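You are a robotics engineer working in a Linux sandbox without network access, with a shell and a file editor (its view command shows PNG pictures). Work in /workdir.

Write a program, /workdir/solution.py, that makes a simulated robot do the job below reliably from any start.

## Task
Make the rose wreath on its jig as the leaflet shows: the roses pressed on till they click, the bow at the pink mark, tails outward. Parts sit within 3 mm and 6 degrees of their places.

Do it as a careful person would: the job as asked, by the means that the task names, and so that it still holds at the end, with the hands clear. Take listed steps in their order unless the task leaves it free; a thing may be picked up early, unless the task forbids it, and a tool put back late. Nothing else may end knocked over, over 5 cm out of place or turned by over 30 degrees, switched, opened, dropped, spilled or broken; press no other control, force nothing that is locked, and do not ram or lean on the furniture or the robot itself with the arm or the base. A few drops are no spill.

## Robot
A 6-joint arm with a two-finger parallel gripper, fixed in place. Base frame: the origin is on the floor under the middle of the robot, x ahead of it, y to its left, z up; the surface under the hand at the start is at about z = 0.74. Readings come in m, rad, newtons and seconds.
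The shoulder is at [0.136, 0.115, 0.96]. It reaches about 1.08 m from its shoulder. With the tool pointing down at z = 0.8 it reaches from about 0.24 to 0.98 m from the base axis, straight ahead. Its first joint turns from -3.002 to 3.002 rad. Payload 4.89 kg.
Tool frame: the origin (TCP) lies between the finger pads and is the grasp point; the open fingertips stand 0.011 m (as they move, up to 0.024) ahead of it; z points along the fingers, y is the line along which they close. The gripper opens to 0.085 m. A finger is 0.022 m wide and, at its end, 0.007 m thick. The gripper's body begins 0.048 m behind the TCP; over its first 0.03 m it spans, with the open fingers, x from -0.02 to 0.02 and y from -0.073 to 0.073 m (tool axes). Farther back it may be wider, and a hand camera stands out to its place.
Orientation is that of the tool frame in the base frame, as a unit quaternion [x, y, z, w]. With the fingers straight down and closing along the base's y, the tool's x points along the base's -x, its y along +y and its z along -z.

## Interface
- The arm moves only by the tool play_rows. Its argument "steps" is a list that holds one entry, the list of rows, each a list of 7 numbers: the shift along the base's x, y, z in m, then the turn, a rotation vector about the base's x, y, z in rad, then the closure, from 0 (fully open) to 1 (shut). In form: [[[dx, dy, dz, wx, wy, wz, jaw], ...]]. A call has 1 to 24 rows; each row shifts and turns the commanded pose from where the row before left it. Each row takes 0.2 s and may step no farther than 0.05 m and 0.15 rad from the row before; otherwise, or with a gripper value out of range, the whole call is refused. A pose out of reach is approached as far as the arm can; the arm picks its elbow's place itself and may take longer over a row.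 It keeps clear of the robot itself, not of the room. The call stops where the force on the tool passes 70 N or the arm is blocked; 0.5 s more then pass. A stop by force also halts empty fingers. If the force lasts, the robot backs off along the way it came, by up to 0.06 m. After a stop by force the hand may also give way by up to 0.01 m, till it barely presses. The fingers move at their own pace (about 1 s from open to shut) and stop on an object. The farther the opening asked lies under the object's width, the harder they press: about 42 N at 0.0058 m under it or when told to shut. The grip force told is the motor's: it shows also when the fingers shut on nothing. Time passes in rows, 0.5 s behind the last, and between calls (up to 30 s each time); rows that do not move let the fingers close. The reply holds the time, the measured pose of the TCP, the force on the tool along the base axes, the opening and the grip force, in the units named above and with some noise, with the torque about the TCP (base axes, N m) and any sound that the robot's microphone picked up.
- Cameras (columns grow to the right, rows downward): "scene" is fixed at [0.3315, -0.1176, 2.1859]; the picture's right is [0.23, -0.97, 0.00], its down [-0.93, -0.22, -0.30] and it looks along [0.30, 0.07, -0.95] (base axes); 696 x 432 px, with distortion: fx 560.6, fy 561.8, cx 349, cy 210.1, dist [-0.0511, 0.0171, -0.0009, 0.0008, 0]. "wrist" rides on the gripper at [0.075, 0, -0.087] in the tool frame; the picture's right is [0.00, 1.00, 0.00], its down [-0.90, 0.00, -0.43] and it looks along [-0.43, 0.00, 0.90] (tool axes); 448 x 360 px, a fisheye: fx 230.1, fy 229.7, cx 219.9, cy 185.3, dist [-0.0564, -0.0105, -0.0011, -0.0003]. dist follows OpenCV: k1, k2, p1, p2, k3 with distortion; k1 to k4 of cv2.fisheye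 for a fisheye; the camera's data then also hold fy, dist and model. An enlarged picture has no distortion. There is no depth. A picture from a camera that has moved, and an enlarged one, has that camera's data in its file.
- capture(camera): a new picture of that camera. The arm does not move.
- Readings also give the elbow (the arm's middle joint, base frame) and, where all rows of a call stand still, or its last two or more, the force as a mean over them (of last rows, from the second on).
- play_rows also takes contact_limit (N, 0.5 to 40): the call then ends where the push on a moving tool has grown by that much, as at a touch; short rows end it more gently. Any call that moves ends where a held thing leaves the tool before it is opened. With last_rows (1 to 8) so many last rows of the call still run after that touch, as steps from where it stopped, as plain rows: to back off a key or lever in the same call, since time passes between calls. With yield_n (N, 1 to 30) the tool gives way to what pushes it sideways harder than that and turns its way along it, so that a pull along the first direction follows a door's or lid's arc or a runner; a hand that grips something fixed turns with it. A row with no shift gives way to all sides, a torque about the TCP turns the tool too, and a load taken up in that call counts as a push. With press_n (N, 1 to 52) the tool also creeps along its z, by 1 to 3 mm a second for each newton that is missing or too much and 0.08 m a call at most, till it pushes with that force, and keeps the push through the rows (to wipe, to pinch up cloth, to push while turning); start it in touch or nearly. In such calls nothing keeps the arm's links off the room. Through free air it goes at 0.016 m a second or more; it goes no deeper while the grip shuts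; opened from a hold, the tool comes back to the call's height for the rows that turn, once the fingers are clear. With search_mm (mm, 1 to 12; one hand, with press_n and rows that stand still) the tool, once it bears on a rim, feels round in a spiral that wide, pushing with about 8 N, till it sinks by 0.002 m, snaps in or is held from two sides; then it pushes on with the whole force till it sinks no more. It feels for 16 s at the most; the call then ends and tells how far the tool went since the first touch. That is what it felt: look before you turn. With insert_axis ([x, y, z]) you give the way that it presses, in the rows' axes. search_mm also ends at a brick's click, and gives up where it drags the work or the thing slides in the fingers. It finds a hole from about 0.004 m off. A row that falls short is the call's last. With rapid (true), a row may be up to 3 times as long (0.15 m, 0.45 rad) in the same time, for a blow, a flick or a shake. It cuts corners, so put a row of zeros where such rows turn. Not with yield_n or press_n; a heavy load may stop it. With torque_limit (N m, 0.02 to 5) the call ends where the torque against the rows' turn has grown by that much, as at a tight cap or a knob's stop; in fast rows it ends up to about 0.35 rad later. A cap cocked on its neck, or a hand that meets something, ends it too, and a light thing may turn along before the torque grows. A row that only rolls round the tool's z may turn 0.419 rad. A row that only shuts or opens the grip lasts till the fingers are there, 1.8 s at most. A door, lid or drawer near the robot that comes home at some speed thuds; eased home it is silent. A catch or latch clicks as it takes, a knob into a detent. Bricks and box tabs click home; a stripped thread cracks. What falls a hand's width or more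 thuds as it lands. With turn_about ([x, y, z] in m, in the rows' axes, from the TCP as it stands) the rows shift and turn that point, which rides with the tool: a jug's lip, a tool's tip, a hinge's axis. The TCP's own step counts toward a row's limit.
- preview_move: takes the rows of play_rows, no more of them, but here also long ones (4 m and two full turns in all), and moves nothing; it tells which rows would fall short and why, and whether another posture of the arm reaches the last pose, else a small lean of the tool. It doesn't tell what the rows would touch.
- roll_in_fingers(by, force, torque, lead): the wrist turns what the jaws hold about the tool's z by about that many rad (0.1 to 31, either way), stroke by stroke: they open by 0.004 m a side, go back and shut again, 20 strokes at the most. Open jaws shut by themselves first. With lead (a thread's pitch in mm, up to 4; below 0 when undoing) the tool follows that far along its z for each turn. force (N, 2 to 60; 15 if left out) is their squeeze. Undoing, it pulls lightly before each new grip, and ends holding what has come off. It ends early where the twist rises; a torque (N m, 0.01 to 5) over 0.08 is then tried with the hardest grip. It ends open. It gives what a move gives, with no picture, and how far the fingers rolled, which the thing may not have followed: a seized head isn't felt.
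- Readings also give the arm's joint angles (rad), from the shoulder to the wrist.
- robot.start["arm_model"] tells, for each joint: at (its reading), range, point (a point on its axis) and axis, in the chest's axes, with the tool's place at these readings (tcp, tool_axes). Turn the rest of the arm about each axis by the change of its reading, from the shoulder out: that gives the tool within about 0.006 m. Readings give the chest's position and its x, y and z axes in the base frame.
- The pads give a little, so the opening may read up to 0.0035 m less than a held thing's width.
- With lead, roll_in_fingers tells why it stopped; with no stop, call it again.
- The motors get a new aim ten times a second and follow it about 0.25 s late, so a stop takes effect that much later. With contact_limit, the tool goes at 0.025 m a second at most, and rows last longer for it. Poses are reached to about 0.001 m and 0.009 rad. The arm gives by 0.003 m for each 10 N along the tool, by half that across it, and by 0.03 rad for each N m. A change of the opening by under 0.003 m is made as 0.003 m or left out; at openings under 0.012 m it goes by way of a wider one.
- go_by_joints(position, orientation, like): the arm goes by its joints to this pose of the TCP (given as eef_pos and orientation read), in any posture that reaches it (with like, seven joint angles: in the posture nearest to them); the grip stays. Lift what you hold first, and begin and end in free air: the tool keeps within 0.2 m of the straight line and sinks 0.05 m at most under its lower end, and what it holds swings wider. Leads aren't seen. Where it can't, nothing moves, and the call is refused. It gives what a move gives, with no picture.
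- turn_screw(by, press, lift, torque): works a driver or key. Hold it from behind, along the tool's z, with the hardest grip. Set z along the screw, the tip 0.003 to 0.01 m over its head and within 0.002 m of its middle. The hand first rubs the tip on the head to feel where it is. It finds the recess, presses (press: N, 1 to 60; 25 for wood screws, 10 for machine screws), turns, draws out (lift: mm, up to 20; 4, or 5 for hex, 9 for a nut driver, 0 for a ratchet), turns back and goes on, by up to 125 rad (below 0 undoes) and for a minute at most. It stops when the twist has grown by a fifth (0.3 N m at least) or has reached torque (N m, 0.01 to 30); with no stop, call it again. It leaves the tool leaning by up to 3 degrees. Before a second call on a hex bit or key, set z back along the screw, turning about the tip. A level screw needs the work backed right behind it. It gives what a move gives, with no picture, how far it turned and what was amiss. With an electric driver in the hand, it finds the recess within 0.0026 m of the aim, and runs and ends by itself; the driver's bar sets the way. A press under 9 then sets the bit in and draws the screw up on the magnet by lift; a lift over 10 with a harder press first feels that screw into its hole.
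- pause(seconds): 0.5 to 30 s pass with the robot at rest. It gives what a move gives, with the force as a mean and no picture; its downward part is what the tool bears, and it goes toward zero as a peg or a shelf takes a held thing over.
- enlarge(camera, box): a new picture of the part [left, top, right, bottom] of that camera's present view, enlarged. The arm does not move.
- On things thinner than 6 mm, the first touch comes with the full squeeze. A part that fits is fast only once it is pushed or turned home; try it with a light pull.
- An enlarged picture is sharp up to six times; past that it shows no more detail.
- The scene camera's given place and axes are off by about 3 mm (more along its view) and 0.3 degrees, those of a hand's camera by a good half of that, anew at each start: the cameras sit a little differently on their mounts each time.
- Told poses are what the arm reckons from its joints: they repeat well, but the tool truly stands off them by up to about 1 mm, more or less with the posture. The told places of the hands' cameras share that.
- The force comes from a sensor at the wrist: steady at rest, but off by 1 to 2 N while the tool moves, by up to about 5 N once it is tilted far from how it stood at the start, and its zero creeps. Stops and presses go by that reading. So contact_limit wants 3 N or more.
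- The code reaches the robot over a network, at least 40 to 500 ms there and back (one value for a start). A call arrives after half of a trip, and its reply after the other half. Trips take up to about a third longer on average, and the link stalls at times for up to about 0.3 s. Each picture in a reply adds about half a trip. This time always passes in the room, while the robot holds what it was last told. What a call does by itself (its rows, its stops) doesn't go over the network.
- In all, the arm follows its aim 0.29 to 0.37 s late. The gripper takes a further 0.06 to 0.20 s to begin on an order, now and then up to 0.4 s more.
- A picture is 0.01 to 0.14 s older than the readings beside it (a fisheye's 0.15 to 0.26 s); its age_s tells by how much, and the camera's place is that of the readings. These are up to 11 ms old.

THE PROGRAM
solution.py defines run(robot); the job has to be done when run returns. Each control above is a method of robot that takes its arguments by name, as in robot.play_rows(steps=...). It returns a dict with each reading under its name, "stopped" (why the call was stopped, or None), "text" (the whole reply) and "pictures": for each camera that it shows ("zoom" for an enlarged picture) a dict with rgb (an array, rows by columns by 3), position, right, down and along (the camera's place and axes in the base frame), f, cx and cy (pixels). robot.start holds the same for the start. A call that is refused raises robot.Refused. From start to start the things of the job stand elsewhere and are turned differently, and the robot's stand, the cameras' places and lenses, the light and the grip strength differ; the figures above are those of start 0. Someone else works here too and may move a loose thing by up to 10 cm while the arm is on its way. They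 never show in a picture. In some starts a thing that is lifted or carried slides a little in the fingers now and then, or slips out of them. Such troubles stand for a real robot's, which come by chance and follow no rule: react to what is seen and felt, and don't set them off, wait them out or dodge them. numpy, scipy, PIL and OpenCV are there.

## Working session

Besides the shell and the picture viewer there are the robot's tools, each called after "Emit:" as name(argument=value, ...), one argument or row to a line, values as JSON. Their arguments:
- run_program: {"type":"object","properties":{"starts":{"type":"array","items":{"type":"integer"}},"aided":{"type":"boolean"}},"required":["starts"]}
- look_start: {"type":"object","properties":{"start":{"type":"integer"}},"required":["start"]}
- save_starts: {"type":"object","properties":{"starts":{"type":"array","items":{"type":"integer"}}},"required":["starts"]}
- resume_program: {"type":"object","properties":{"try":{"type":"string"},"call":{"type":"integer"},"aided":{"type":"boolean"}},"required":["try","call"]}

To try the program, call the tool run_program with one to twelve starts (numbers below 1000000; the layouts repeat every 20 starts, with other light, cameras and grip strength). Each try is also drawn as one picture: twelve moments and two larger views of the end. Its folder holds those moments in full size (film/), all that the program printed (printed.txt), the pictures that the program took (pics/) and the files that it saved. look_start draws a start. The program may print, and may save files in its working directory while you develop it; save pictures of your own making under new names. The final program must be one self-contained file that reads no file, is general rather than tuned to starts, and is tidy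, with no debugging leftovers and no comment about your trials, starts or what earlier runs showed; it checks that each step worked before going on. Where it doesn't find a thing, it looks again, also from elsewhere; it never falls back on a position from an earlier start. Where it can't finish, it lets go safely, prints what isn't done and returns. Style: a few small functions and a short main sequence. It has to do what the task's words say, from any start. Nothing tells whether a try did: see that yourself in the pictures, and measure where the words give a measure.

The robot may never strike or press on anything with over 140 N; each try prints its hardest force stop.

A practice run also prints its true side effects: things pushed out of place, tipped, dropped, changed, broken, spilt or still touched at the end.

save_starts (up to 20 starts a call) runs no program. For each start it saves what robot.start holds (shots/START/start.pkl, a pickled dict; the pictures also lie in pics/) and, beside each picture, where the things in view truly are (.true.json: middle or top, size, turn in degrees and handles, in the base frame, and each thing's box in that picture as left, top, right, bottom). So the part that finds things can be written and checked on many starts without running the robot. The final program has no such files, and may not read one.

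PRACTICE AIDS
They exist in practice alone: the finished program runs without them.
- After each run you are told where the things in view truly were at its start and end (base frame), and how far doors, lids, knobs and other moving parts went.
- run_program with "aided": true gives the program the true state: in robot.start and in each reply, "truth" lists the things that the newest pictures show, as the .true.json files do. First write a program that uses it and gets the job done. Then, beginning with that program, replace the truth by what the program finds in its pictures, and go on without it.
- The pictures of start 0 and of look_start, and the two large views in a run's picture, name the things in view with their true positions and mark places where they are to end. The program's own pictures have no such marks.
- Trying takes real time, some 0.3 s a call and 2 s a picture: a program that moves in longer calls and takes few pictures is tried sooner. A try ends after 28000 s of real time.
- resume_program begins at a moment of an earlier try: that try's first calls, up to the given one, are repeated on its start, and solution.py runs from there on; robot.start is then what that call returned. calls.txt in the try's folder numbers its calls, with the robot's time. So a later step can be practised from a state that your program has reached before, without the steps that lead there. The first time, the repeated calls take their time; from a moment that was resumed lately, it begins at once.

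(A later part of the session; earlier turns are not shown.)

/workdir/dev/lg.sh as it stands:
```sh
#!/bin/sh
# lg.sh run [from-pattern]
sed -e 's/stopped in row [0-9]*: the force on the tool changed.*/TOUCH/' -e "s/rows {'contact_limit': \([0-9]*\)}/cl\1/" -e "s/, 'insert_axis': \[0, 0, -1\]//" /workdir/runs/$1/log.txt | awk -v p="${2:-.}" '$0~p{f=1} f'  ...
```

View /tmp/a.png

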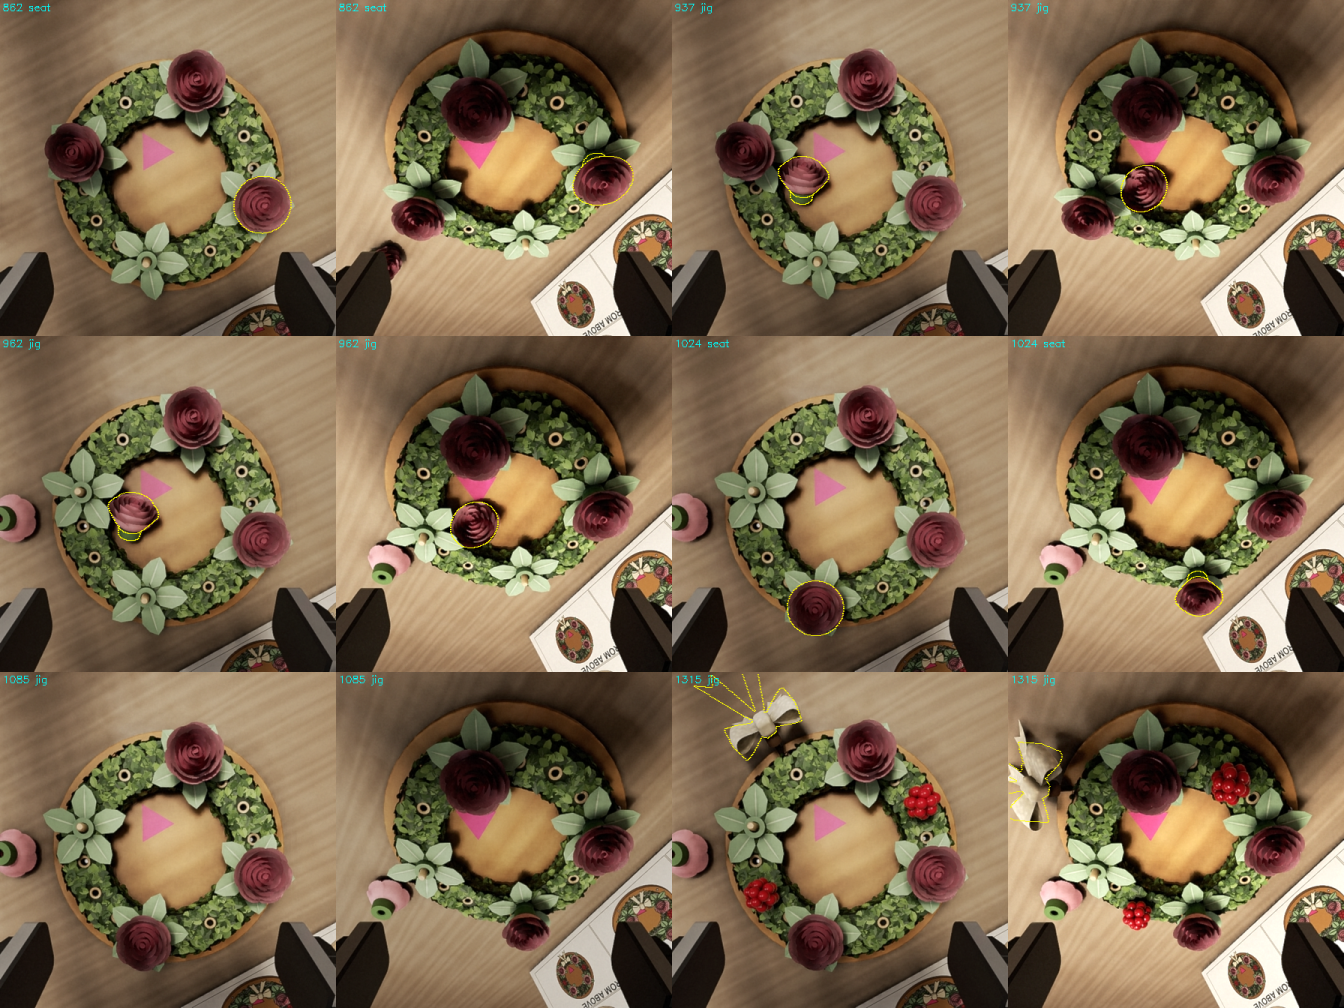

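```bash
cd /workdir && W=170 dev/lg.sh 014_start14 | grep -E 'DROPPED|tumbled|PRINT|SEATED|GAVE|pick |leant|snap|pop' | sed -e 's/array//' -e 's/ q \[.*//' | cut -c1-150 | awk '{k=$0; sub(/^ *[0-9]+ t *[0-9]+ /,"",k); k=substr(k,1,24); c[k]++; if(c[k]<=5 || k~/DROPPED|SEATED|GAVE/) print}' | head -90
```

```text
  41 t  85 pick dowelled arc direct w39 l0 lean 1
  54 t 109 DROPPED dowelled arc [-13.3 -92.6 842.6]
  54 t 109 PRINT Trying again: dropped on purpose.
  63 t 126 tumbled JIG dowelled arc (-46.4 -66.6 760.4) yaw -72 tilt 15 fit 0.87 ('true', ([-53. , -47.6, 780. ]), 'tilt', 10)
  69 t 142 pick dowelled arc direct w39 l0 lean 9
  94 t 190 SEATED dowelled arc fit 0.81 [ 0.8  0.2 -0.4 -0.  -0.1  0.1]
 102 t 207 tumbled  dowelled arc (-58.1 240.0 739.6) yaw -44 tilt 3 fit 0.48 ('true', ([-271. ,  434.5,  763. ]), 'tilt', 0)
 108 t 224 tumbled  dowelled arc (-42.7 259.3 739.1) yaw -35 tilt 7 fit 0.21 ('true', ([-271. ,  434.5,  763. ]), 'tilt', 0)
 116 t 244 pick dowelled arc direct w39 l0 lean 1
 132 t 275 DROPPED dowelled arc [-246.8   39.8  843.2]
 132 t 275 PRINT Trying again: dropped on purpose.
 143 t 296 tumbled  dowelled arc (-232.3 -80.7 738.5) yaw 94 tilt 6 fit 0.26 ('true', ([ -0.1, -74. , 775. ]), 'tilt', 0)
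 151 t 318 tumbled  dowelled arc (-88.6 226.9 739.8) yaw -72 tilt 9 fit 0.65 ('true', ([-271.5,  208.9,  756. ]), 'tilt', 152)
 157 t 335 tumbled  dowelled arc (-43.5 261.8 738.6) yaw -38 tilt 13 fit 0.24 ('true', ([-271.5,  208.9,  756. ]), 'tilt', 152)
 385 t 966 PRINT Trying again: no dowelled arc is in sight.
 394 t 989 tumbled JIG dowelled arc False fit 0.00 ('true', ([ -0.1, -74. , 775. ]), 'tilt', 0)
 444 t1124 tumbled  dowelled arc False fit 0.00 ('true', ([ -0.1, -74. , 775. ]), 'tilt', 0)
 480 t1227 tumbled  dowelled arc False fit 0.00 ('true', ([ -0.1, -74. , 775. ]), 'tilt', 0)
 576 t1494 tumbled  dowelled arc False fit 0.00 ('true', ([-271.5,  208.9,  756. ]), 'tilt', 152)
 650 t1702 tumbled  dowelled arc False fit 0.00 ('true', ([ -0.1, -74. , 775. ]), 'tilt', 0)
 678 t1784 PRINT Trying again: no dowelled arc is in sight.
 687 t1808 tumbled JIG dowelled arc False fit 0.00 ('true', ([ -0.1, -74. , 775. ]), 'tilt', 0)
 745 t1973 tumbled  dowelled arc False fit 0.00 ('true', ([ -0.1, -74. , 775. ]), 'tilt', 0)
 965 t2596 PRINT Trying again: no dowelled arc is in sight.
1252 t3392 PRINT Trying again: no dowelled arc is in sight.
1261 t3414 tumbled JIG dowelled arc False fit 0.00 ('true', ([ -0.1, -74. , 775. ]), 'tilt', 0)
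1539 t4175 PRINT Trying again: no dowelled arc is in sight.
1548 t4197 tumbled JIG dowelled arc False fit 0.00 ('true', ([ -0.1, -74. , 775. ]), 'tilt', 0)
3276 t8912 GAVE UP the dowelled arc can't be put in its place
3290 t8942 pick plain arc direct w39 l0 lean 1
3303 t8971 DROPPED plain arc [ -25.6 -248.7  843.2]
3303 t8971 PRINT Trying again: dropped on purpose.
3312 t8988 tumbled JIG plain arc False fit 0.00 ('true', ([-210.3,  -94.8,  751. ]), 'tilt', 0)
3320 t9012 tumbled  plain arc (32.0 -236.0 749.8) yaw -179 tilt 35 fit 0.21 ('true', ([  42. , -253.2,  764. ]), 'tilt', 15)
3326 t9033 tumbled  plain arc False fit 0.00 ('true', ([  42. , -253.2,  764. ]), 'tilt', 15)
3334 t9056 pick plain arc direct w39 l0 lean 0
3368 t9140 SEATED plain arc fit 0.79 [-0.8 -0.4 -0.2  0.2 -0.3  2.8]
3376 t9160 tumbled  plain arc (35.2 -208.2 747.6) yaw 161 tilt 30 fit 0.21 ('true', ([  42. , -253.2,  764. ]), 'tilt', 15)
3382 t9181 tumbled  plain arc (23.9 -251.4 781.0) yaw -168 tilt 162 fit 0.49 ('true', ([  42. , -253.2,  764. ]), 'tilt', 15)
3391 t9207 tumbled  plain arc (51.7 -292.0 792.2) yaw -142 tilt 149 fit 0.29 ('true', ([  42. , -253.2,  764. ]), 'tilt', 15)
3397 t9228 tumbled  plain arc (33.0 -236.4 750.1) yaw -180 tilt 36 fit 0.20 ('true', ([  42. , -253.2,  764. ]), 'tilt', 15)
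3405 t9252 tumbled  plain arc False fit 0.00 ('true', ([  42. , -253.2,  764. ]), 'tilt', 15)
3411 t9272 tumbled  plain arc (34.3 -255.7 750.9) yaw -164 tilt 23 fit 0.54 ('true', ([  42. , -253.2,  764. ]), 'tilt', 15)
3422 t9302 tumbled  plain arc (58.7 -316.5 758.6) yaw -127 tilt 13 fit 0.28 ('true', ([  42. , -253.2,  764. ]), 'tilt', 15)
3428 t9321 tumbled  plain arc (34.8 -255.3 751.5) yaw -165 tilt 23 fit 0.57 ('true', ([  42. , -253.2,  764. ]), 'tilt', 15)
3428 t9321 pick plain arc direct w39 l0 lean 23
3445 t9361 DROPPED plain arc [-42.8 246.3 839. ]
3445 t9361 PRINT Trying again: dropped on purpose.
3454 t9379 tumbled JIG plain arc False fit 0.00 ('true', ([-74. ,  -0.8, 763. ]), 'tilt', 0)
3462 t9395 pick plain arc direct w39 l0 lean 1
3491 t9455 SEATED plain arc fit 0.70 [-0.3  0.6 -0.4 -0.4  0.3 -0. ]
3499 t9474 pick leaf collar direct w21 l0 lean 0
3514 t9504 DROPPED leaf collar [ 92.8  47.7 846.7]
3514 t9504 PRINT Trying again: dropped on purpose.
3523 t9521 tumbled JIG leaf collar (134.3 -12.7 753.0) yaw 38 tilt 30 fit 0.47 ('true', ([  79.9, -167.8,  746. ]), 'tilt', 0)
3529 t9539 pick leaf collar STAGE w21 l36 lean 4
3554 t9593 pick leaf collar direct w21 l0 lean 0
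3581 t9648 SEATED leaf collar fit 0.67 [ 0.9  1.  -0.1 -0.4 -0.2 -0.1]
3590 t9670 pick leaf collar STAGE w21 l24 lean 24
3614 t9722 pick leaf collar direct w21 l0 lean 0
3626 t9750 DROPPED leaf collar [-27.2  42.5 846.9]
3635 t9769 tumbled JIG leaf collar (-67.4 68.3 773.7) yaw 59 tilt 1 fit 0.77 ('true', ([  79.9, -167.8,  746. ]), 'tilt', 0)
3641 t9787 pick leaf collar direct w21 l0 lean 0
3650 t9808 PRINT Trying again: the leaf collar has slipped out.
3659 t9828 tumbled JIG leaf collar (-118.8 111.1 741.7) yaw 173 tilt 8 fit 0.70 ('true', ([-115.8,  112.6,  748. ]), 'tilt', 9)
3665 t9846 pick leaf collar direct w21 l0 lean 9
3693 t9908 SEATED leaf collar fit 0.77 [ 0.9 -0.2 -0.1  0.2  0.5 -2.7]
3701 t9924 tumbled  leaf collar (-246.5 205.8 749.9) yaw 28 tilt 27 fit 0.28 ('true', ([-65.2,  60. , 780. ]), 'tilt', 0)
3707 t9943 tumbled  leaf collar (-270.8 187.9 750.8) yaw -136 tilt 26 fit 0.26 ('true', ([-65.2,  60. , 780. ]), 'tilt', 0)
3732 t9999 DROPPED leaf collar [-230.1   97.8  847.1]
3766 t10070 SEATED leaf collar fit 0.67 [-0.1  0.7 -0.7 -0.2 -0.1 -0.7]
3774 t10086 tumbled  leaf collar (-246.3 198.9 760.5) yaw 94 tilt 156 fit 0.25 ('true', ([-65.2,  60. , 780. ]), 'tilt', 0)
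3780 t10105 tumbled  leaf collar (-272.5 186.4 762.6) yaw -63 tilt 37 fit 0.30 ('true', ([-65.2,  60. , 780. ]), 'tilt', 0)
3788 t10127 tumbled  leaf collar (-264.1 190.8 747.4) yaw 83 tilt 24 fit 0.24 ('true', ([-65.2,  60. , 780. ]), 'tilt', 0)
3794 t10146 tumbled  leaf collar False fit 0.00 ('true', ([-65.2,  60. , 780. ]), 'tilt', 0)
3808 t10181 tumbled  berry pick (104.5 274.2 760.9) yaw -16 tilt 94 fit 0.90 ('true', ([106.5, 283.2, 761. ]), 'tilt', 95)
3816 t10203 match berry pick (104.5 274.1 760.9) yaw -103 tilt 94 fit 0.89
3816 t10203 pick berry pick STAGE w15 l105 lean 11
3856 t10287 DROPPED leaf collar [-228.5 -101.5  846.6]
3865 t10305 tumbled JIG leaf collar False fit 0.00 ('true', ([-65.2,  60. , 780. ]), 'tilt', 0)
3899 t10375 SEATED leaf collar fit 0.58 [-0.1  0.8 -0.4 -0.6 -0.3 -0.2]
3907 t10390 pick rose direct w49 l0 lean 2
3923 t10422 DROPPED rose [ 24.7  80.5 856.6]
3932 t10442 tumbled JIG rose False fit 0.00 ('true', ([140.9, 235.6, 761. ]), 'tilt', 59)
3942 t10462 pick rose direct w49 l0 lean 2
3951 t10481 PRINT Trying again: the rose has slipped out.
3964 t10506 tumbled  rose (-145.4 -485.3 758.6) yaw 16 tilt 78 fit 0.43 ('true', ([-140.8, -453.7,  761. ]), 'tilt', 0)
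3964 t10506 pick rose direct w49 l0 lean 2
3982 t10542    rows {'press_n': 25} z 816.7 F [-0.6  2.9 19.9] o 48.2 heard: snap
3991 t10563 SEATED rose fit 0.79 [ 0.3 -0.2 -1.1  0.2  0.2 -0.1]
```

```bash
cd /workdir && wc -l src/*.py && ls runs | tail -20
```

```text
  428 src/10_core.py
  120 src/20_jig.py
  156 src/30_fit.py
  156 src/40_parts.py
  189 src/50_table.py
  270 src/60_handle.py
   97 src/70_main.py
 1416 total
007_start5
007_start6
007_start9
008_start0
009_start0
009_start1
009_start3
010_start10
010_start14
010_start2
010_start3
010_start5
010_start6
011_start14
011_start5
011_start6
012_start6
013_start6
014_start14
014_start7
```

```bash
cd /workdir && cat src/10_core.py src/20_jig.py
```

```text
"""Builds the rose wreath on its jig.

Everything is reckoned in the jig's frame: origin under the middle of the disc, x away from
the pink mark, y to the left, z up from the floor. Poses are 4 x 4 matrices, lengths metres.
"""
from contextlib import suppress
from dataclasses import dataclass, field, replace
from functools import cached_property

import cv2
import numpy as np
from scipy import ndimage
from scipy.optimize import least_squares
from scipy.spatial.transform import Rotation

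# The workplace.
TABLE, JIG_TOP, JIG_RADIUS = 0.74, 0.752, 0.127
TABLE_X, TABLE_Y = (-0.44, 0.36), (-0.53, 0.53)
BACK_WALL, LEFT_WALL, COUNTER_Y, COUNTER_TOP = 0.367, 0.537, -0.55, 0.97
LEAFLET_FOOT, LEAFLET_RISE, LEAFLET_HALF = np.array([0.175, 0, TABLE]), np.array([0.193, 0, 0.265]), 0.21
MARK = np.array([[-0.057, 0, 0], [-0.0207, -0.02, 0], [-0.0207, 0.02, 0]])

# The robot.
UPPER_ARM, FOREARM, SIDE_STEP, WRIST_LINK, HAND_LENGTH = 0.425, 0.392, 0.134, 0.1, 0.242
JOINT_LOW = np.array([-2.9, -1.5, 0.12, -1.0, 0.35, -2.97])
JOINT_HIGH = np.array([2.9, 1.85, 2.75, 4.2, 2.8, 2.97])
FULL_OPENING = 0.0853
CAMERA_PITCH = 0.4444
X, Y, Z = np.eye(3)


class Trouble(Exception):
    """A step did not go as planned."""


# ---------------------------------------------------------------- geometry

def shift(*offset):
    pose = np.eye(4)
    pose[:3, 3] = np.ravel(offset)
    return pose


def turn(axis, angle=1.0):
    pose = np.eye(4)
    pose[:3, :3] = cv2.Rodrigues(np.asarray(axis, float) * angle)[0]
    return pose


def inverse(pose):
    return np.linalg.inv(pose)


def apply(pose, points):
    return np.asarray(points) @ pose[:3, :3].T + pose[:3, 3]


def unit(vector):
    return vector / np.linalg.norm(vector, axis=-1, keepdims=True)


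def wrap(angle, period=2 * np.pi):
    return (angle + period / 2) % period - period / 2


def heading(vector):
    return np.arctan2(vector[1], vector[0])


def polar(radius, angle, z=0.0):
    return np.stack(np.broadcast_arrays(radius * np.cos(angle), radius * np.sin(angle), z), -1)


def nudge(step):
    """The pose of a shift and a rotation vector, six numbers."""
    return shift(step[:3]) @ turn(step[3:6])


def difference(start, end):
    """The shift and rotation vector that lead from one pose to another."""
    return np.r_[end[:3, 3] - start[:3, 3], Rotation.from_matrix(end[:3, :3] @ start[:3, :3].T).as_rotvec()]


def advance(pose, step):
    result = turn(step[3:]) @ pose
    result[:3, 3] = pose[:3, 3] + step[:3]
    return result


def hand_pose(point, yaw, lean=0.0, roll=0.0):
    """Fingers down with the camera trailing the heading yaw, leant to point ahead, rolled to point left."""
    return shift(point) @ turn(Z, yaw) @ turn(X, roll) @ turn(Y, np.pi - lean)


# ---------------------------------------------------------------- kinematics and clearance

def chain(base, q):
    """The tool's pose and the joints' places (shoulder, elbow, three of the wrist) at angles q."""
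    ahead, left = polar(1, q[0]), polar(1, q[0] + np.pi / 2)
    elbow = UPPER_ARM * (ahead * np.sin(q[1]) + Z * np.cos(q[1]))
    wrist1 = elbow + FOREARM * (ahead * np.sin(q[1] + q[2]) + Z * np.cos(q[1] + q[2]))
    pitch = q[1] + q[2] - q[3]
    link = ahead * np.cos(pitch) - Z * np.sin(pitch)
    wrist2 = wrist1 + SIDE_STEP * left
    wrist3 = wrist2 + WRIST_LINK * link
    along = np.cross(left, link) * np.sin(q[4]) + left * np.cos(q[4])
    tool = shift(wrist3 + HAND_LENGTH * along)
    tool[:3, :3] = np.c_[-link, np.cross(link, along), along]
    places = [SIDE_STEP * left, elbow + SIDE_STEP * left, elbow, wrist1, wrist2, wrist3]
    return base @ tool @ turn(Z, q[5]), apply(base, places)


def solve(base, pose):
    """The joint angles, elbow up, that give the tool this pose; None if it is out of reach."""
    tool = inverse(base) @ pose
    along = tool[:3, 2]
    wrist3 = tool[:3, 3] - HAND_LENGTH * along
    if np.hypot(*wrist3[:2]) < 2 * SIDE_STEP:
        return None
    pan = heading(wrist3) - np.arcsin(SIDE_STEP / np.hypot(*wrist3[:2]))
    ahead, left = polar(1, pan), polar(1, pan + np.pi / 2)
    link = unit(np.cross(along, left))
    wrist1 = wrist3 - WRIST_LINK * link
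    out, up = wrist1 @ ahead, wrist1[2]
    bend = (out ** 2 + up ** 2 - UPPER_ARM ** 2 - FOREARM ** 2) / (2 * UPPER_ARM * FOREARM)
    if abs(bend) > 1:
        return None
    elbow = np.arccos(bend)
    lift = np.arctan2(out, up) - np.arctan2(FOREARM * np.sin(elbow), UPPER_ARM + FOREARM * bend)
    q = np.array([pan, lift, elbow, lift + elbow - np.arctan2(-link[2], link @ ahead), np.arccos(along @ left),
                  np.arctan2(tool[:3, 0] @ np.cross(link, along), -tool[:3, 0] @ link)])
    return q if np.all((q > JOINT_LOW) & (q < JOINT_HIGH)) else None


def fingertip(opening):
    """How far the fingertips stand ahead of the TCP."""
    return np.sqrt(0.0572 ** 2 - (opening / 2 - 0.006) ** 2) - 0.0332


def hand_balls(opening):
    """Balls (x, y, z, radius) in the tool's frame that cover the hand."""
    tip, half = fingertip(opening), opening / 2
    balls = [[0.085, 0, -0.104, 0.023], [0.055, 0, -0.118, 0.015], [-0.046, 0, -0.097, 0.016],
             [-0.046, 0, -0.125, 0.016], [0, 0, -0.075, 0.03], [0, 0, -0.11, 0.042], [0, 0, -0.14, 0.046],
             [0, 0, -0.17, 0.048], [0, 0, -0.2, 0.052]]
    for side in (-1, 1):
        balls += [[x, side * (half + 0.0037), tip - back, 0.0037]
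                  for x in (-0.0075, 0, 0.0075) for back in (0.0037, 0.012)]
        balls += [[x, side * (half + 0.006), tip - 0.024, 0.007] for x in (-0.005, 0.005)]
        balls += [[0, side * (half + 0.012), tip - 0.045, 0.016], [0, side * (0.046 + half / 4), -0.07, 0.02]]
    return np.array(balls)


def arm_balls(places):
    """Balls that cover the arm's links, from the joints' places."""
    shoulder, outer_elbow, elbow, wrist1, wrist2, wrist3 = places
    runs = [(shoulder, outer_elbow, 5, 0.08), (elbow, wrist1, 9, 0.07), (wrist1, wrist2, 4, 0.062),
            (wrist2, wrist3, 4, 0.058)]
    return np.vstack([np.c_[np.linspace(a, b, n), np.full(n, radius)] for a, b, n, radius in runs])


def outside(*overshoots):
    """The distance to a box-like body, from how far a point lies beyond each of its faces."""
    over = np.stack(np.broadcast_arrays(*overshoots))
    return np.linalg.norm(np.maximum(over, 0), axis=0) + np.minimum(over.max(0), 0)


def leaflet_gap(points, leaflets):
    """How far points are from the wedge under the leaflet, at whichever of the given poses it stands."""
    local = np.stack([apply(inverse(pose), points) for pose in leaflets])
    return outside(local @ unit(np.cross(LEAFLET_RISE, Y)), abs(local[..., 1]) - LEAFLET_HALF).min(0)


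def room_gap(balls, leaflets):
    """The least distance of the balls from the walls, the counter and the leaflet."""
    x, y, z, radius = balls.T
    gaps = [BACK_WALL - x, LEFT_WALL - y, outside(y - COUNTER_Y, z - COUNTER_TOP), leaflet_gap(balls[:, :3], leaflets)]
    return (np.min(gaps, 0) - radius).min()


def things_gap(balls, posts):
    """The least distance of the balls from upright cylinders (x, y, top, radius)."""
    if not len(posts):
        return np.inf
    apart = np.linalg.norm(balls[:, None, :2] - posts[:, :2], axis=-1) - posts[:, 3]
    return (outside(apart, balls[:, 2:3] - posts[:, 2]) - balls[:, 3:]).min()


# ---------------------------------------------------------------- pictures

class Picture:
    """A picture and the pose of its camera (x right, y down, z along)."""

    def __init__(self, data, pose, tool=None, opening=FULL_OPENING):
        self.data, self.pose, self.eye, self.tool, self.opening = data, pose, pose[:3, 3], tool, opening
        self.rgb = data["rgb"].astype(np.float32)
        self.focal = np.array([data["f"], data.get("fy", data["f"])])
        self.middle = np.array([data["cx"], data["cy"]])

    def project(self, points):
        local = (np.asarray(points) - self.eye) @ self.pose[:3, :3]
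        flat = local[..., :2] / np.maximum(local[..., 2:], 1e-4)
        if "dist" in self.data:
            k, radius = self.data["dist"], np.linalg.norm(flat, axis=-1, keepdims=True) + 1e-9
            bent = np.arctan(radius) if self.data["model"] == "fisheye" else radius
            flat = flat * bent * (1 + k[0] * bent ** 2 + k[1] * bent ** 4) / radius
        return flat * self.focal + self.middle

    def rays(self, pixels):
        """The lines of sight through pixels of an enlarged picture."""
        flat = (np.asarray(pixels) - self.middle) / self.focal
        return unit(np.concatenate([flat, np.ones_like(flat[..., :1])], -1) @ self.pose[:3, :3].T)

    def on_plane(self, pixels, point, normal=Z):
        rays = self.rays(pixels)
        return self.eye + rays * ((point - self.eye) @ normal / (rays @ normal))[..., None]

    def sample(self, points, layer=None):
        """The colours (or a layer's values) seen at a two-dimensional array of points; 0 out of view."""
        pixels = np.clip(self.project(points), -9, 2000).astype(np.float32)
        return cv2.remap(self.rgb if layer is None else layer, pixels[..., 0], pixels[..., 1], cv2.INTER_LINEAR)

    @cached_property
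    def tones(self):
        """Lightness, red against green, and green against blue, with the camera's tone curve undone."""
        rgb = cv2.GaussianBlur(self.rgb, (0, 0), 1.0)
        red, green, blue = np.moveaxis(np.log(rgb + 9) - 0.65 * np.log(289 - rgb), -1, 0)
        return np.dstack([(red + green + blue) / 3, red - green, green - blue])

    def shows(self, points, margin=0.0015):
        """Which points lie inside the picture and not behind the hand."""
        pixels = self.project(points)
        seen = np.all((pixels > 2) & (pixels < np.subtract(self.rgb.shape[1::-1], 3)), -1)
        eye, local = apply(inverse(self.tool), self.eye), apply(inverse(self.tool), points)
        for face in np.linspace(1, -1, 5) * (0.011 + margin):
            share = (eye[0] - face) / np.maximum(eye[0] - local[..., 0], 1e-6)
            _, y, z = np.moveaxis(eye + share[..., None] * (local - eye), -1, 0)
            finger = (abs(y) > self.opening / 2 - margin) & (z < fingertip(self.opening) + 2 * margin)
            seen &= ~((share < 1) & (finger | (z < -0.049) & (face > 0.01)))
        return seen


def grid(pose, half, step):
    """A raster of points in the xy plane of a pose."""
    half = np.broadcast_to(half, 2)
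    x, y = np.meshgrid(*(np.arange(-round(h / step), round(h / step) + 1) * step for h in half), indexing="ij")
    return apply(pose, np.stack([x, y, 0 * x], -1))


def told_pose(data):
    pose = shift(data["position"])
    pose[:3, :3] = Rotation.from_matrix(np.c_[data["right"], data["down"], data["along"]]).as_matrix()
    return pose


# ---------------------------------------------------------------- the arm

class Arm:
    """Moves the robot and takes its pictures, in the jig's frame."""

    NOMINAL_MOUNT = shift(0.075, 0, -0.0865) @ turn(Y, -CAMERA_PITCH) @ turn(Z, np.pi / 2)

    def __init__(self, robot):
        self.robot, self.reading = robot, robot.start
        self.to_jig = np.eye(4)
        self.mount = self.NOMINAL_MOUNT
        self.aim, self.opening = self.tool, FULL_OPENING
        self.load, self.heard, self.headroom = None, "", 0.808
        self.leaflets = [shift(LEAFLET_FOOT + [-0.01, y, 0]) for y in (-0.06, 0.06)]
        self.lens = robot.start["pictures"]["wrist"]
        self.camera_bias = shift(self.lens["position"] - (self.tool @ self.mount)[:3, 3])
        self.shoulder = shift(np.add(robot.start["chest position"], robot.start["arm_model"]["point"][0]))

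    @property
    def tool(self):
        pose = shift(self.reading["eef_pos"])
        pose[:3, :3] = Rotation.from_quat(self.reading["orientation"]).as_matrix()
        return self.to_jig @ pose

    @property
    def base(self):
        return self.to_jig @ self.shoulder

    def reframe(self, jig):
        """Takes the jig's pose, given in the present frame, as the new frame."""
        self.to_jig, self.aim = inverse(jig) @ self.to_jig, inverse(jig) @ self.aim

    def balls(self, pose, opening=None):
        """Balls that cover the hand, and what it holds, at a pose."""
        balls = hand_balls(opening or self.reading["opening"])
        if self.load:
            balls = np.vstack([balls, np.c_[apply(self.load.pose, self.load.kind.body), 0 * self.load.kind.body[:, 0]]])
        return np.c_[apply(pose, balls[:, :3]), balls[:, 3]]

    def lowest(self, pose):
        return (self.balls(pose) @ [0, 0, 1, -1]).min()

    def gap(self, pose, opening=None, floor=TABLE - 0.004, q=None):
        """How far the robot stays from the room at this pose; below zero where it can't stand so."""
        q = solve(self.base, pose) if q is None else q
        if q is None:
            return -1.0
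        balls = np.vstack([self.balls(pose, opening), arm_balls(chain(self.base, q)[1])])
        return room_gap(balls, self.leaflets) if (balls @ [0, 0, 1, -1]).min() > floor else -1.0

    def follow(self, poses, rest=0, **options):
        """Plays one row for each pose, then rows at rest. Tells why it stopped early, or None."""
        rotate = self.to_jig[:3, :3].T
        closure = float(np.clip(1 - self.opening / FULL_OPENING, 0, 1))
        steps = [difference(a, b) for a, b in zip([self.aim, *poses], poses)] + [np.zeros(6)] * rest
        rows = [[*map(float, rotate @ step[:3]), *map(float, rotate @ step[3:]), closure] for step in steps]
        for first in range(0, len(rows), 24):
            self.reading = self.robot.play_rows(steps=[rows[first:first + 24]], **options)
            self.heard += "".join(line for line in self.reading["text"].splitlines() if "heard" in line)
            if self.reading["stopped"]:
                break
        self.aim = poses[-1] if len(poses) else self.aim
        lag = difference(self.aim, self.tool)
        if self.reading["stopped"] or np.linalg.norm(lag[:3]) > 0.002 or np.linalg.norm(lag[3:]) > 0.016:
            self.aim = self.tool
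        if self.load and "left the tool" in (self.reading["stopped"] or ""):
            name, self.load = self.load.kind.name, None
            raise Trouble(f"the {name} has slipped out")
        return self.reading["stopped"]

    def line(self, goal, pace=0.03, rest=0, **options):
        """Moves straight to a pose, at most pace metres a row."""
        step = difference(self.aim, goal)
        count = int(max(np.linalg.norm(step[:3]) / pace, np.linalg.norm(step[3:]) / 0.12)) + 1
        return self.follow([advance(self.aim, step * (k + 1) / count) for k in range(count)], rest, **options)

    def settle(self, goal, point=np.zeros(3)):
        """Trims the arm's aim till a point of the tool stands right over its place in the goal pose."""
        for _ in range(5):
            miss = apply(goal, point) - apply(self.tool, point)
            twist = difference(self.tool, goal)[3:]
            twist *= np.abs(twist) > 0.007
            if np.hypot(*miss[:2]) < 0.00045 and not twist.any():
                break
            self.line(advance(self.aim, 0.7 * np.r_[miss, twist]))
        self.aim = goal

    def sweep(self, start, end, floor):
        """The joint angles and poses, row by row, of an even turn of the joints, lifted where it sags under floor."""
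        count = int(np.abs(end - start).max() / 0.13) + 2
        while True:
            angles = np.linspace(start, end, count + 1)
            poses = [chain(self.base, q)[0] for q in angles]
            poses = [shift(0, 0, max(floor - self.lowest(pose), 0)) @ pose for pose in poses]
            steps = np.array([difference(a, b) for a, b in zip(poses, poses[1:])])
            if np.linalg.norm(steps.reshape(-1, 2, 3) / [[0.043], [0.135]], axis=2).max() < 1:
                return list(zip(angles, poses))[1:]
            count += 1 + count // 8

    def travel(self, goal, rest=2):
        """Goes through free air to a pose, round the room and above all that stands on the table."""
        start, end = solve(self.base, self.aim), solve(self.base, goal)
        if end is None:
            raise Trouble("a pose is out of reach")
        start = np.delete(self.reading["joint angles"], 2) if start is None else start
        floor = min(self.headroom, self.lowest(self.aim), self.lowest(goal))
        margin = min(0.025, self.gap(self.aim, q=start) - 0.004, self.gap(goal) - 0.004)
        for stops in self.detours(start, end):
            way = [row for a, b in zip([start, *stops], [*stops, end]) for row in self.sweep(a, b, floor)]
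            if all(self.gap(pose, q=q if self.lowest(pose) > floor + 1e-6 else None) > margin for q, pose in way):
                if self.follow([pose for _, pose in way], rest):
                    raise Trouble("the arm was stopped on its way")
                return
        raise Trouble("there is no clear way to a pose")

    def detours(self, start, end):
        """Lists of stops between two postures: none, then ever farther in over the table."""
        yield []
        hub = solve(self.base, hand_pose([-0.1, 0, 1.0], heading(-self.base[:2, 3])))
        for first, second in ((0.15, 0.15), (0.35, 0.35), (0, 0.6), (0.6, 0), (0.6, 0.6), (1, 1)):
            yield [np.r_[(q + share * (hub - q))[:5], q[5]] for q, share in ((start, first), (end, second))]

    def grip(self, opening):
        """Drives the jaws to an opening and tells the one they reach."""
        self.opening = opening
        self.follow([], rest=3)
        return self.reading["opening"]

    def picture(self, data):
        """Wraps a wrist picture, with the camera placed by the measured mount."""
        tool = self.to_jig @ inverse(self.camera_bias) @ told_pose(data) @ inverse(self.NOMINAL_MOUNT)
        return Picture(data, tool @ self.mount, tool, self.reading["opening"])

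    def look(self, point, radius):
        """An enlarged wrist picture of a ball round a point."""
        lens = Picture(self.lens, self.tool @ self.mount)
        local = apply(inverse(lens.pose), point)
        sight = unit(local)
        across = unit(np.cross(Y, sight))
        rim = local + radius * polar(1, np.arange(8) * np.pi / 4) @ [across, np.cross(sight, across), sight]
        flat = rim[:, :2] / np.maximum(rim[:, 2:], 0.02)
        corners = [[[x, y, 1] for x in (flat[:, 0].min(), flat[:, 0].max())] for y in (flat[:, 1].min(), flat[:, 1].max())]
        pixels = lens.project(apply(lens.pose, corners))
        size = self.lens["rgb"].shape[1::-1]
        low = np.clip([pixels[:, 0, 0].max(), pixels[0, :, 1].max()], 0, np.subtract(size, 20))
        high = np.clip([pixels[:, 1, 0].min(), pixels[1, :, 1].min()], low + 20, size)
        box = [int(round(value)) for value in (*low, *high)]
        return self.picture(self.robot.enlarge(camera="wrist", box=box)["pictures"]["zoom"])

    def view_poses(self, point, distance):
        """Poses from which the camera sees a point, each with its line of sight."""
        for slant in (0.0, 0.2, 0.4, 0.6, 0.8):
            for yaw in np.arange(12) * np.pi / 6:
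                for lean in (slant, slant - 0.35):
                    sight = polar(np.sin(slant), yaw, -np.cos(slant))
                    pose = hand_pose(point - distance * sight, yaw, lean) @ shift(-self.mount[:3, 3])
                    yield pose, sight

    def view(self, point, radius, want=-Z):
        """Goes where the camera sees a ball round a point along about the wanted line of sight, and looks."""
        distance = np.clip(1.9 * radius, 0.22, 0.42)
        options = []
        for pose, sight in self.view_poses(np.asarray(point), distance):
            q = solve(self.base, pose)
            if q is not None and q[2] > 0.3:
                askew = np.arccos(min((pose @ self.mount)[:3, 2] @ sight, 1)) * radius / distance
                options.append((np.arccos(min(sight @ want, 1)) + askew + 0.08 * abs(q[5]), pose))
        for _, pose in sorted(options, key=lambda option: option[0]):
            sight = np.linspace(point, (pose @ self.mount)[:3, 3], 12)[2:]
            if self.gap(pose, floor=0.835) > 0.025 and leaflet_gap(sight, self.leaflets).min() > 0:
                self.travel(pose)
                return self.look(point, radius)
        raise Trouble("there is no place to look from")


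# ---------------------------------------------------------------- finding the jig

def pinkness(rgb):
    return np.minimum(rgb[..., 0], rgb[..., 2]) - rgb[..., 1]


def ring_kernel(inner, outer, step):
    radius = np.linalg.norm(grid(np.eye(4), outer, step), axis=-1)
    return ((radius >= inner) & (radius <= outer)).astype(np.uint8)


def spot_mark(picture):
    """How clearly a picture shows a pink spot amid yellow wood, and where."""
    points = grid(shift(0.4, 0, JIG_TOP), (0.8, 1.1), 0.004)
    pink = pinkness(cv2.GaussianBlur(picture.sample(points), (0, 0), 1.2))
    score = pink - cv2.dilate(pink, ring_kernel(0.036, 0.055, 0.004))
    return score.max(), points[np.unravel_index(score.argmax(), score.shape)]


def edge_points(picture, layer, places, normals, reach):
    """Where a layer of the picture falls most steeply along each normal, within reach of its place."""
    offsets = np.linspace(-reach, reach, 41)
    fall = -np.gradient(picture.sample(places[:, None] + offsets[:, None] * normals[:, None], layer), axis=1)
    weight = np.maximum(fall - 0.5 * fall.max(1, keepdims=True), 0) + 1e-9
    return places + normals * (weight @ offsets / weight.sum(1))[:, None]


def mark_corners(picture, near):
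    """The pixels of the pink triangle's three corners, anticlockwise from above."""
    points = grid(shift(near), 0.05, 0.0005)
    layer = cv2.GaussianBlur(pinkness(picture.rgb), (0, 0), 0.8)
    pink = picture.sample(points, layer + 255) - 255
    level = (np.percentile(pink, 98) + np.median(pink[pink > -250])) / 2
    contours = cv2.findContours((pink > level).astype(np.uint8), cv2.RETR_EXTERNAL, cv2.CHAIN_APPROX_NONE)[0]
    outline = max(contours, key=cv2.contourArea)[:, 0]
    area, corners = cv2.minEnclosingTriangle(np.float32(points[outline[:, 1], outline[:, 0], None, :2] * 1000))
    if not 550 < area < 950:
        raise Trouble("the pink mark isn't clear")
    corners = np.c_[corners[:, 0] / 1000, np.full(3, near[2])]
    corners = corners[np.argsort(np.arctan2(*(corners - corners.mean(0)).T[1::-1]))]
    sides = []
    for a, b in zip(corners, np.roll(corners, -1, 0)):
        places = a + np.linspace(0.15, 0.85, 30)[:, None] * (b - a)
        edge = edge_points(picture, layer, places, np.tile(unit(np.cross(b - a, Z)), (30, 1)), 0.002)
        du, dv, u, v = cv2.fitLine(np.float32(picture.project(edge)), cv2.DIST_HUBER, 0, 0.01, 0.01).ravel()
        sides.append(np.cross([u, v, 1.0], [u + 100.0 * du, v + 100.0 * dv, 1.0]))
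    meets = np.cross(np.roll(sides, 1, 0), sides)
    return meets[:, :2] / meets[:, 2:]


def jig_pose(picture, near):
    """The jig's pose by the mark: of its three corners the tip is the one that puts the disc's rim right."""
    corners = picture.on_plane(mark_corners(picture, near), near)
    colour = np.log(cv2.GaussianBlur(picture.rgb, (0, 0), 1) + 10)
    yellow = colour[..., 1] - colour[..., 2]
    around = np.linspace(0, 2 * np.pi, 90)[None]
    options = []
    for tip in corners:
        pose = shift(*tip[:2], 0) @ turn(Z, heading(corners.mean(0) - tip)) @ shift(-MARK[0])
        inner, outer = (picture.sample(apply(pose, polar(JIG_RADIUS + d, around, JIG_TOP)), yellow)
                        for d in (-0.006, 0.008))
        options.append((np.median(inner - outer), pose))
    return max(options, key=lambda option: option[0])[1]


def find_jig(arm):
    """Finds the jig, first from afar and then from above, and makes its frame the arm's."""
    pictures = arm.robot.start["pictures"]
    for attempt in range(5):
        score, mark = max(spot_mark(Picture(data, told_pose(data))) for data in pictures.values())
        if score > 55:
            break
        inward = shift(*-0.1 * arm.tool[:2, 3], 0.05) if np.hypot(*arm.tool[:2, 3]) > 0.45 else shift(0, 0, 0.05)
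        arm.line(turn(Z, -0.3 * np.sign(arm.tool[1, 3])) @ inward @ arm.aim, rest=2)
        pictures = {name: arm.robot.capture(camera=name)["pictures"][name] for name in pictures}
    else:
        raise Trouble("the jig isn't in sight")
    arm.line(hand_pose([*0.95 * mark[:2], 1.02], heading(mark)), pace=0.04, rest=2)
    arm.reframe(jig_pose(arm.look(mark, 0.18), mark))


def fit_mount(pictures):
    """The corrections of the camera's mount and the jig's frame that make all pictures of the mark agree."""
    near = MARK.mean(0) + JIG_TOP * Z
    pixels = []
    for picture in pictures:
        corners = mark_corners(picture, near)
        pixels.append(np.roll(corners, -picture.on_plane(corners, near)[:, 0].argmin(), 0))

    def unpack(x):
        return nudge(x[:6]), shift(*x[6:8], 0) @ turn(Z, x[8])

    def misses(x):
        mount, jig = unpack(x)
        rows = [x[:3] / 30, x[3:6] / 60]
        for picture, seen in zip(pictures, pixels):
            moved = Picture(picture.data, picture.pose @ mount)
            scale = np.linalg.norm(near - moved.eye) / moved.focal[0]
            rows.append((moved.project(apply(jig, MARK + JIG_TOP * Z)) - seen).ravel() * scale)
        return np.concatenate(rows) * 1000

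    fit = least_squares(misses, np.zeros(9), x_scale=0.001, loss="soft_l1", f_scale=0.2)
    if np.median(np.abs(fit.fun)) > 0.3:
        raise Trouble("the pictures of the pink mark disagree")
    return unpack(fit.x)


def calibrate(arm):
    """Looks at the mark from six sides to learn how the camera sits on the hand."""
    middle = MARK.mean(0) + JIG_TOP * Z
    pictures = []
    for yaw, height, back in ((0, 0.95, 0), (1.57, 0.95, 0), (2, 0.82, 0.03), (0, 0.82, 0.03), (-2, 0.82, 0.03),
                              (-1.57, 0.95, 0)):
        arm.travel(hand_pose([*middle[:2], height], yaw) @ shift(-back, 0, 0))
        pictures.append(arm.look(middle, 0.04))
    mount, jig = fit_mount(pictures)
    arm.mount = arm.mount @ mount
    arm.reframe(jig)
```

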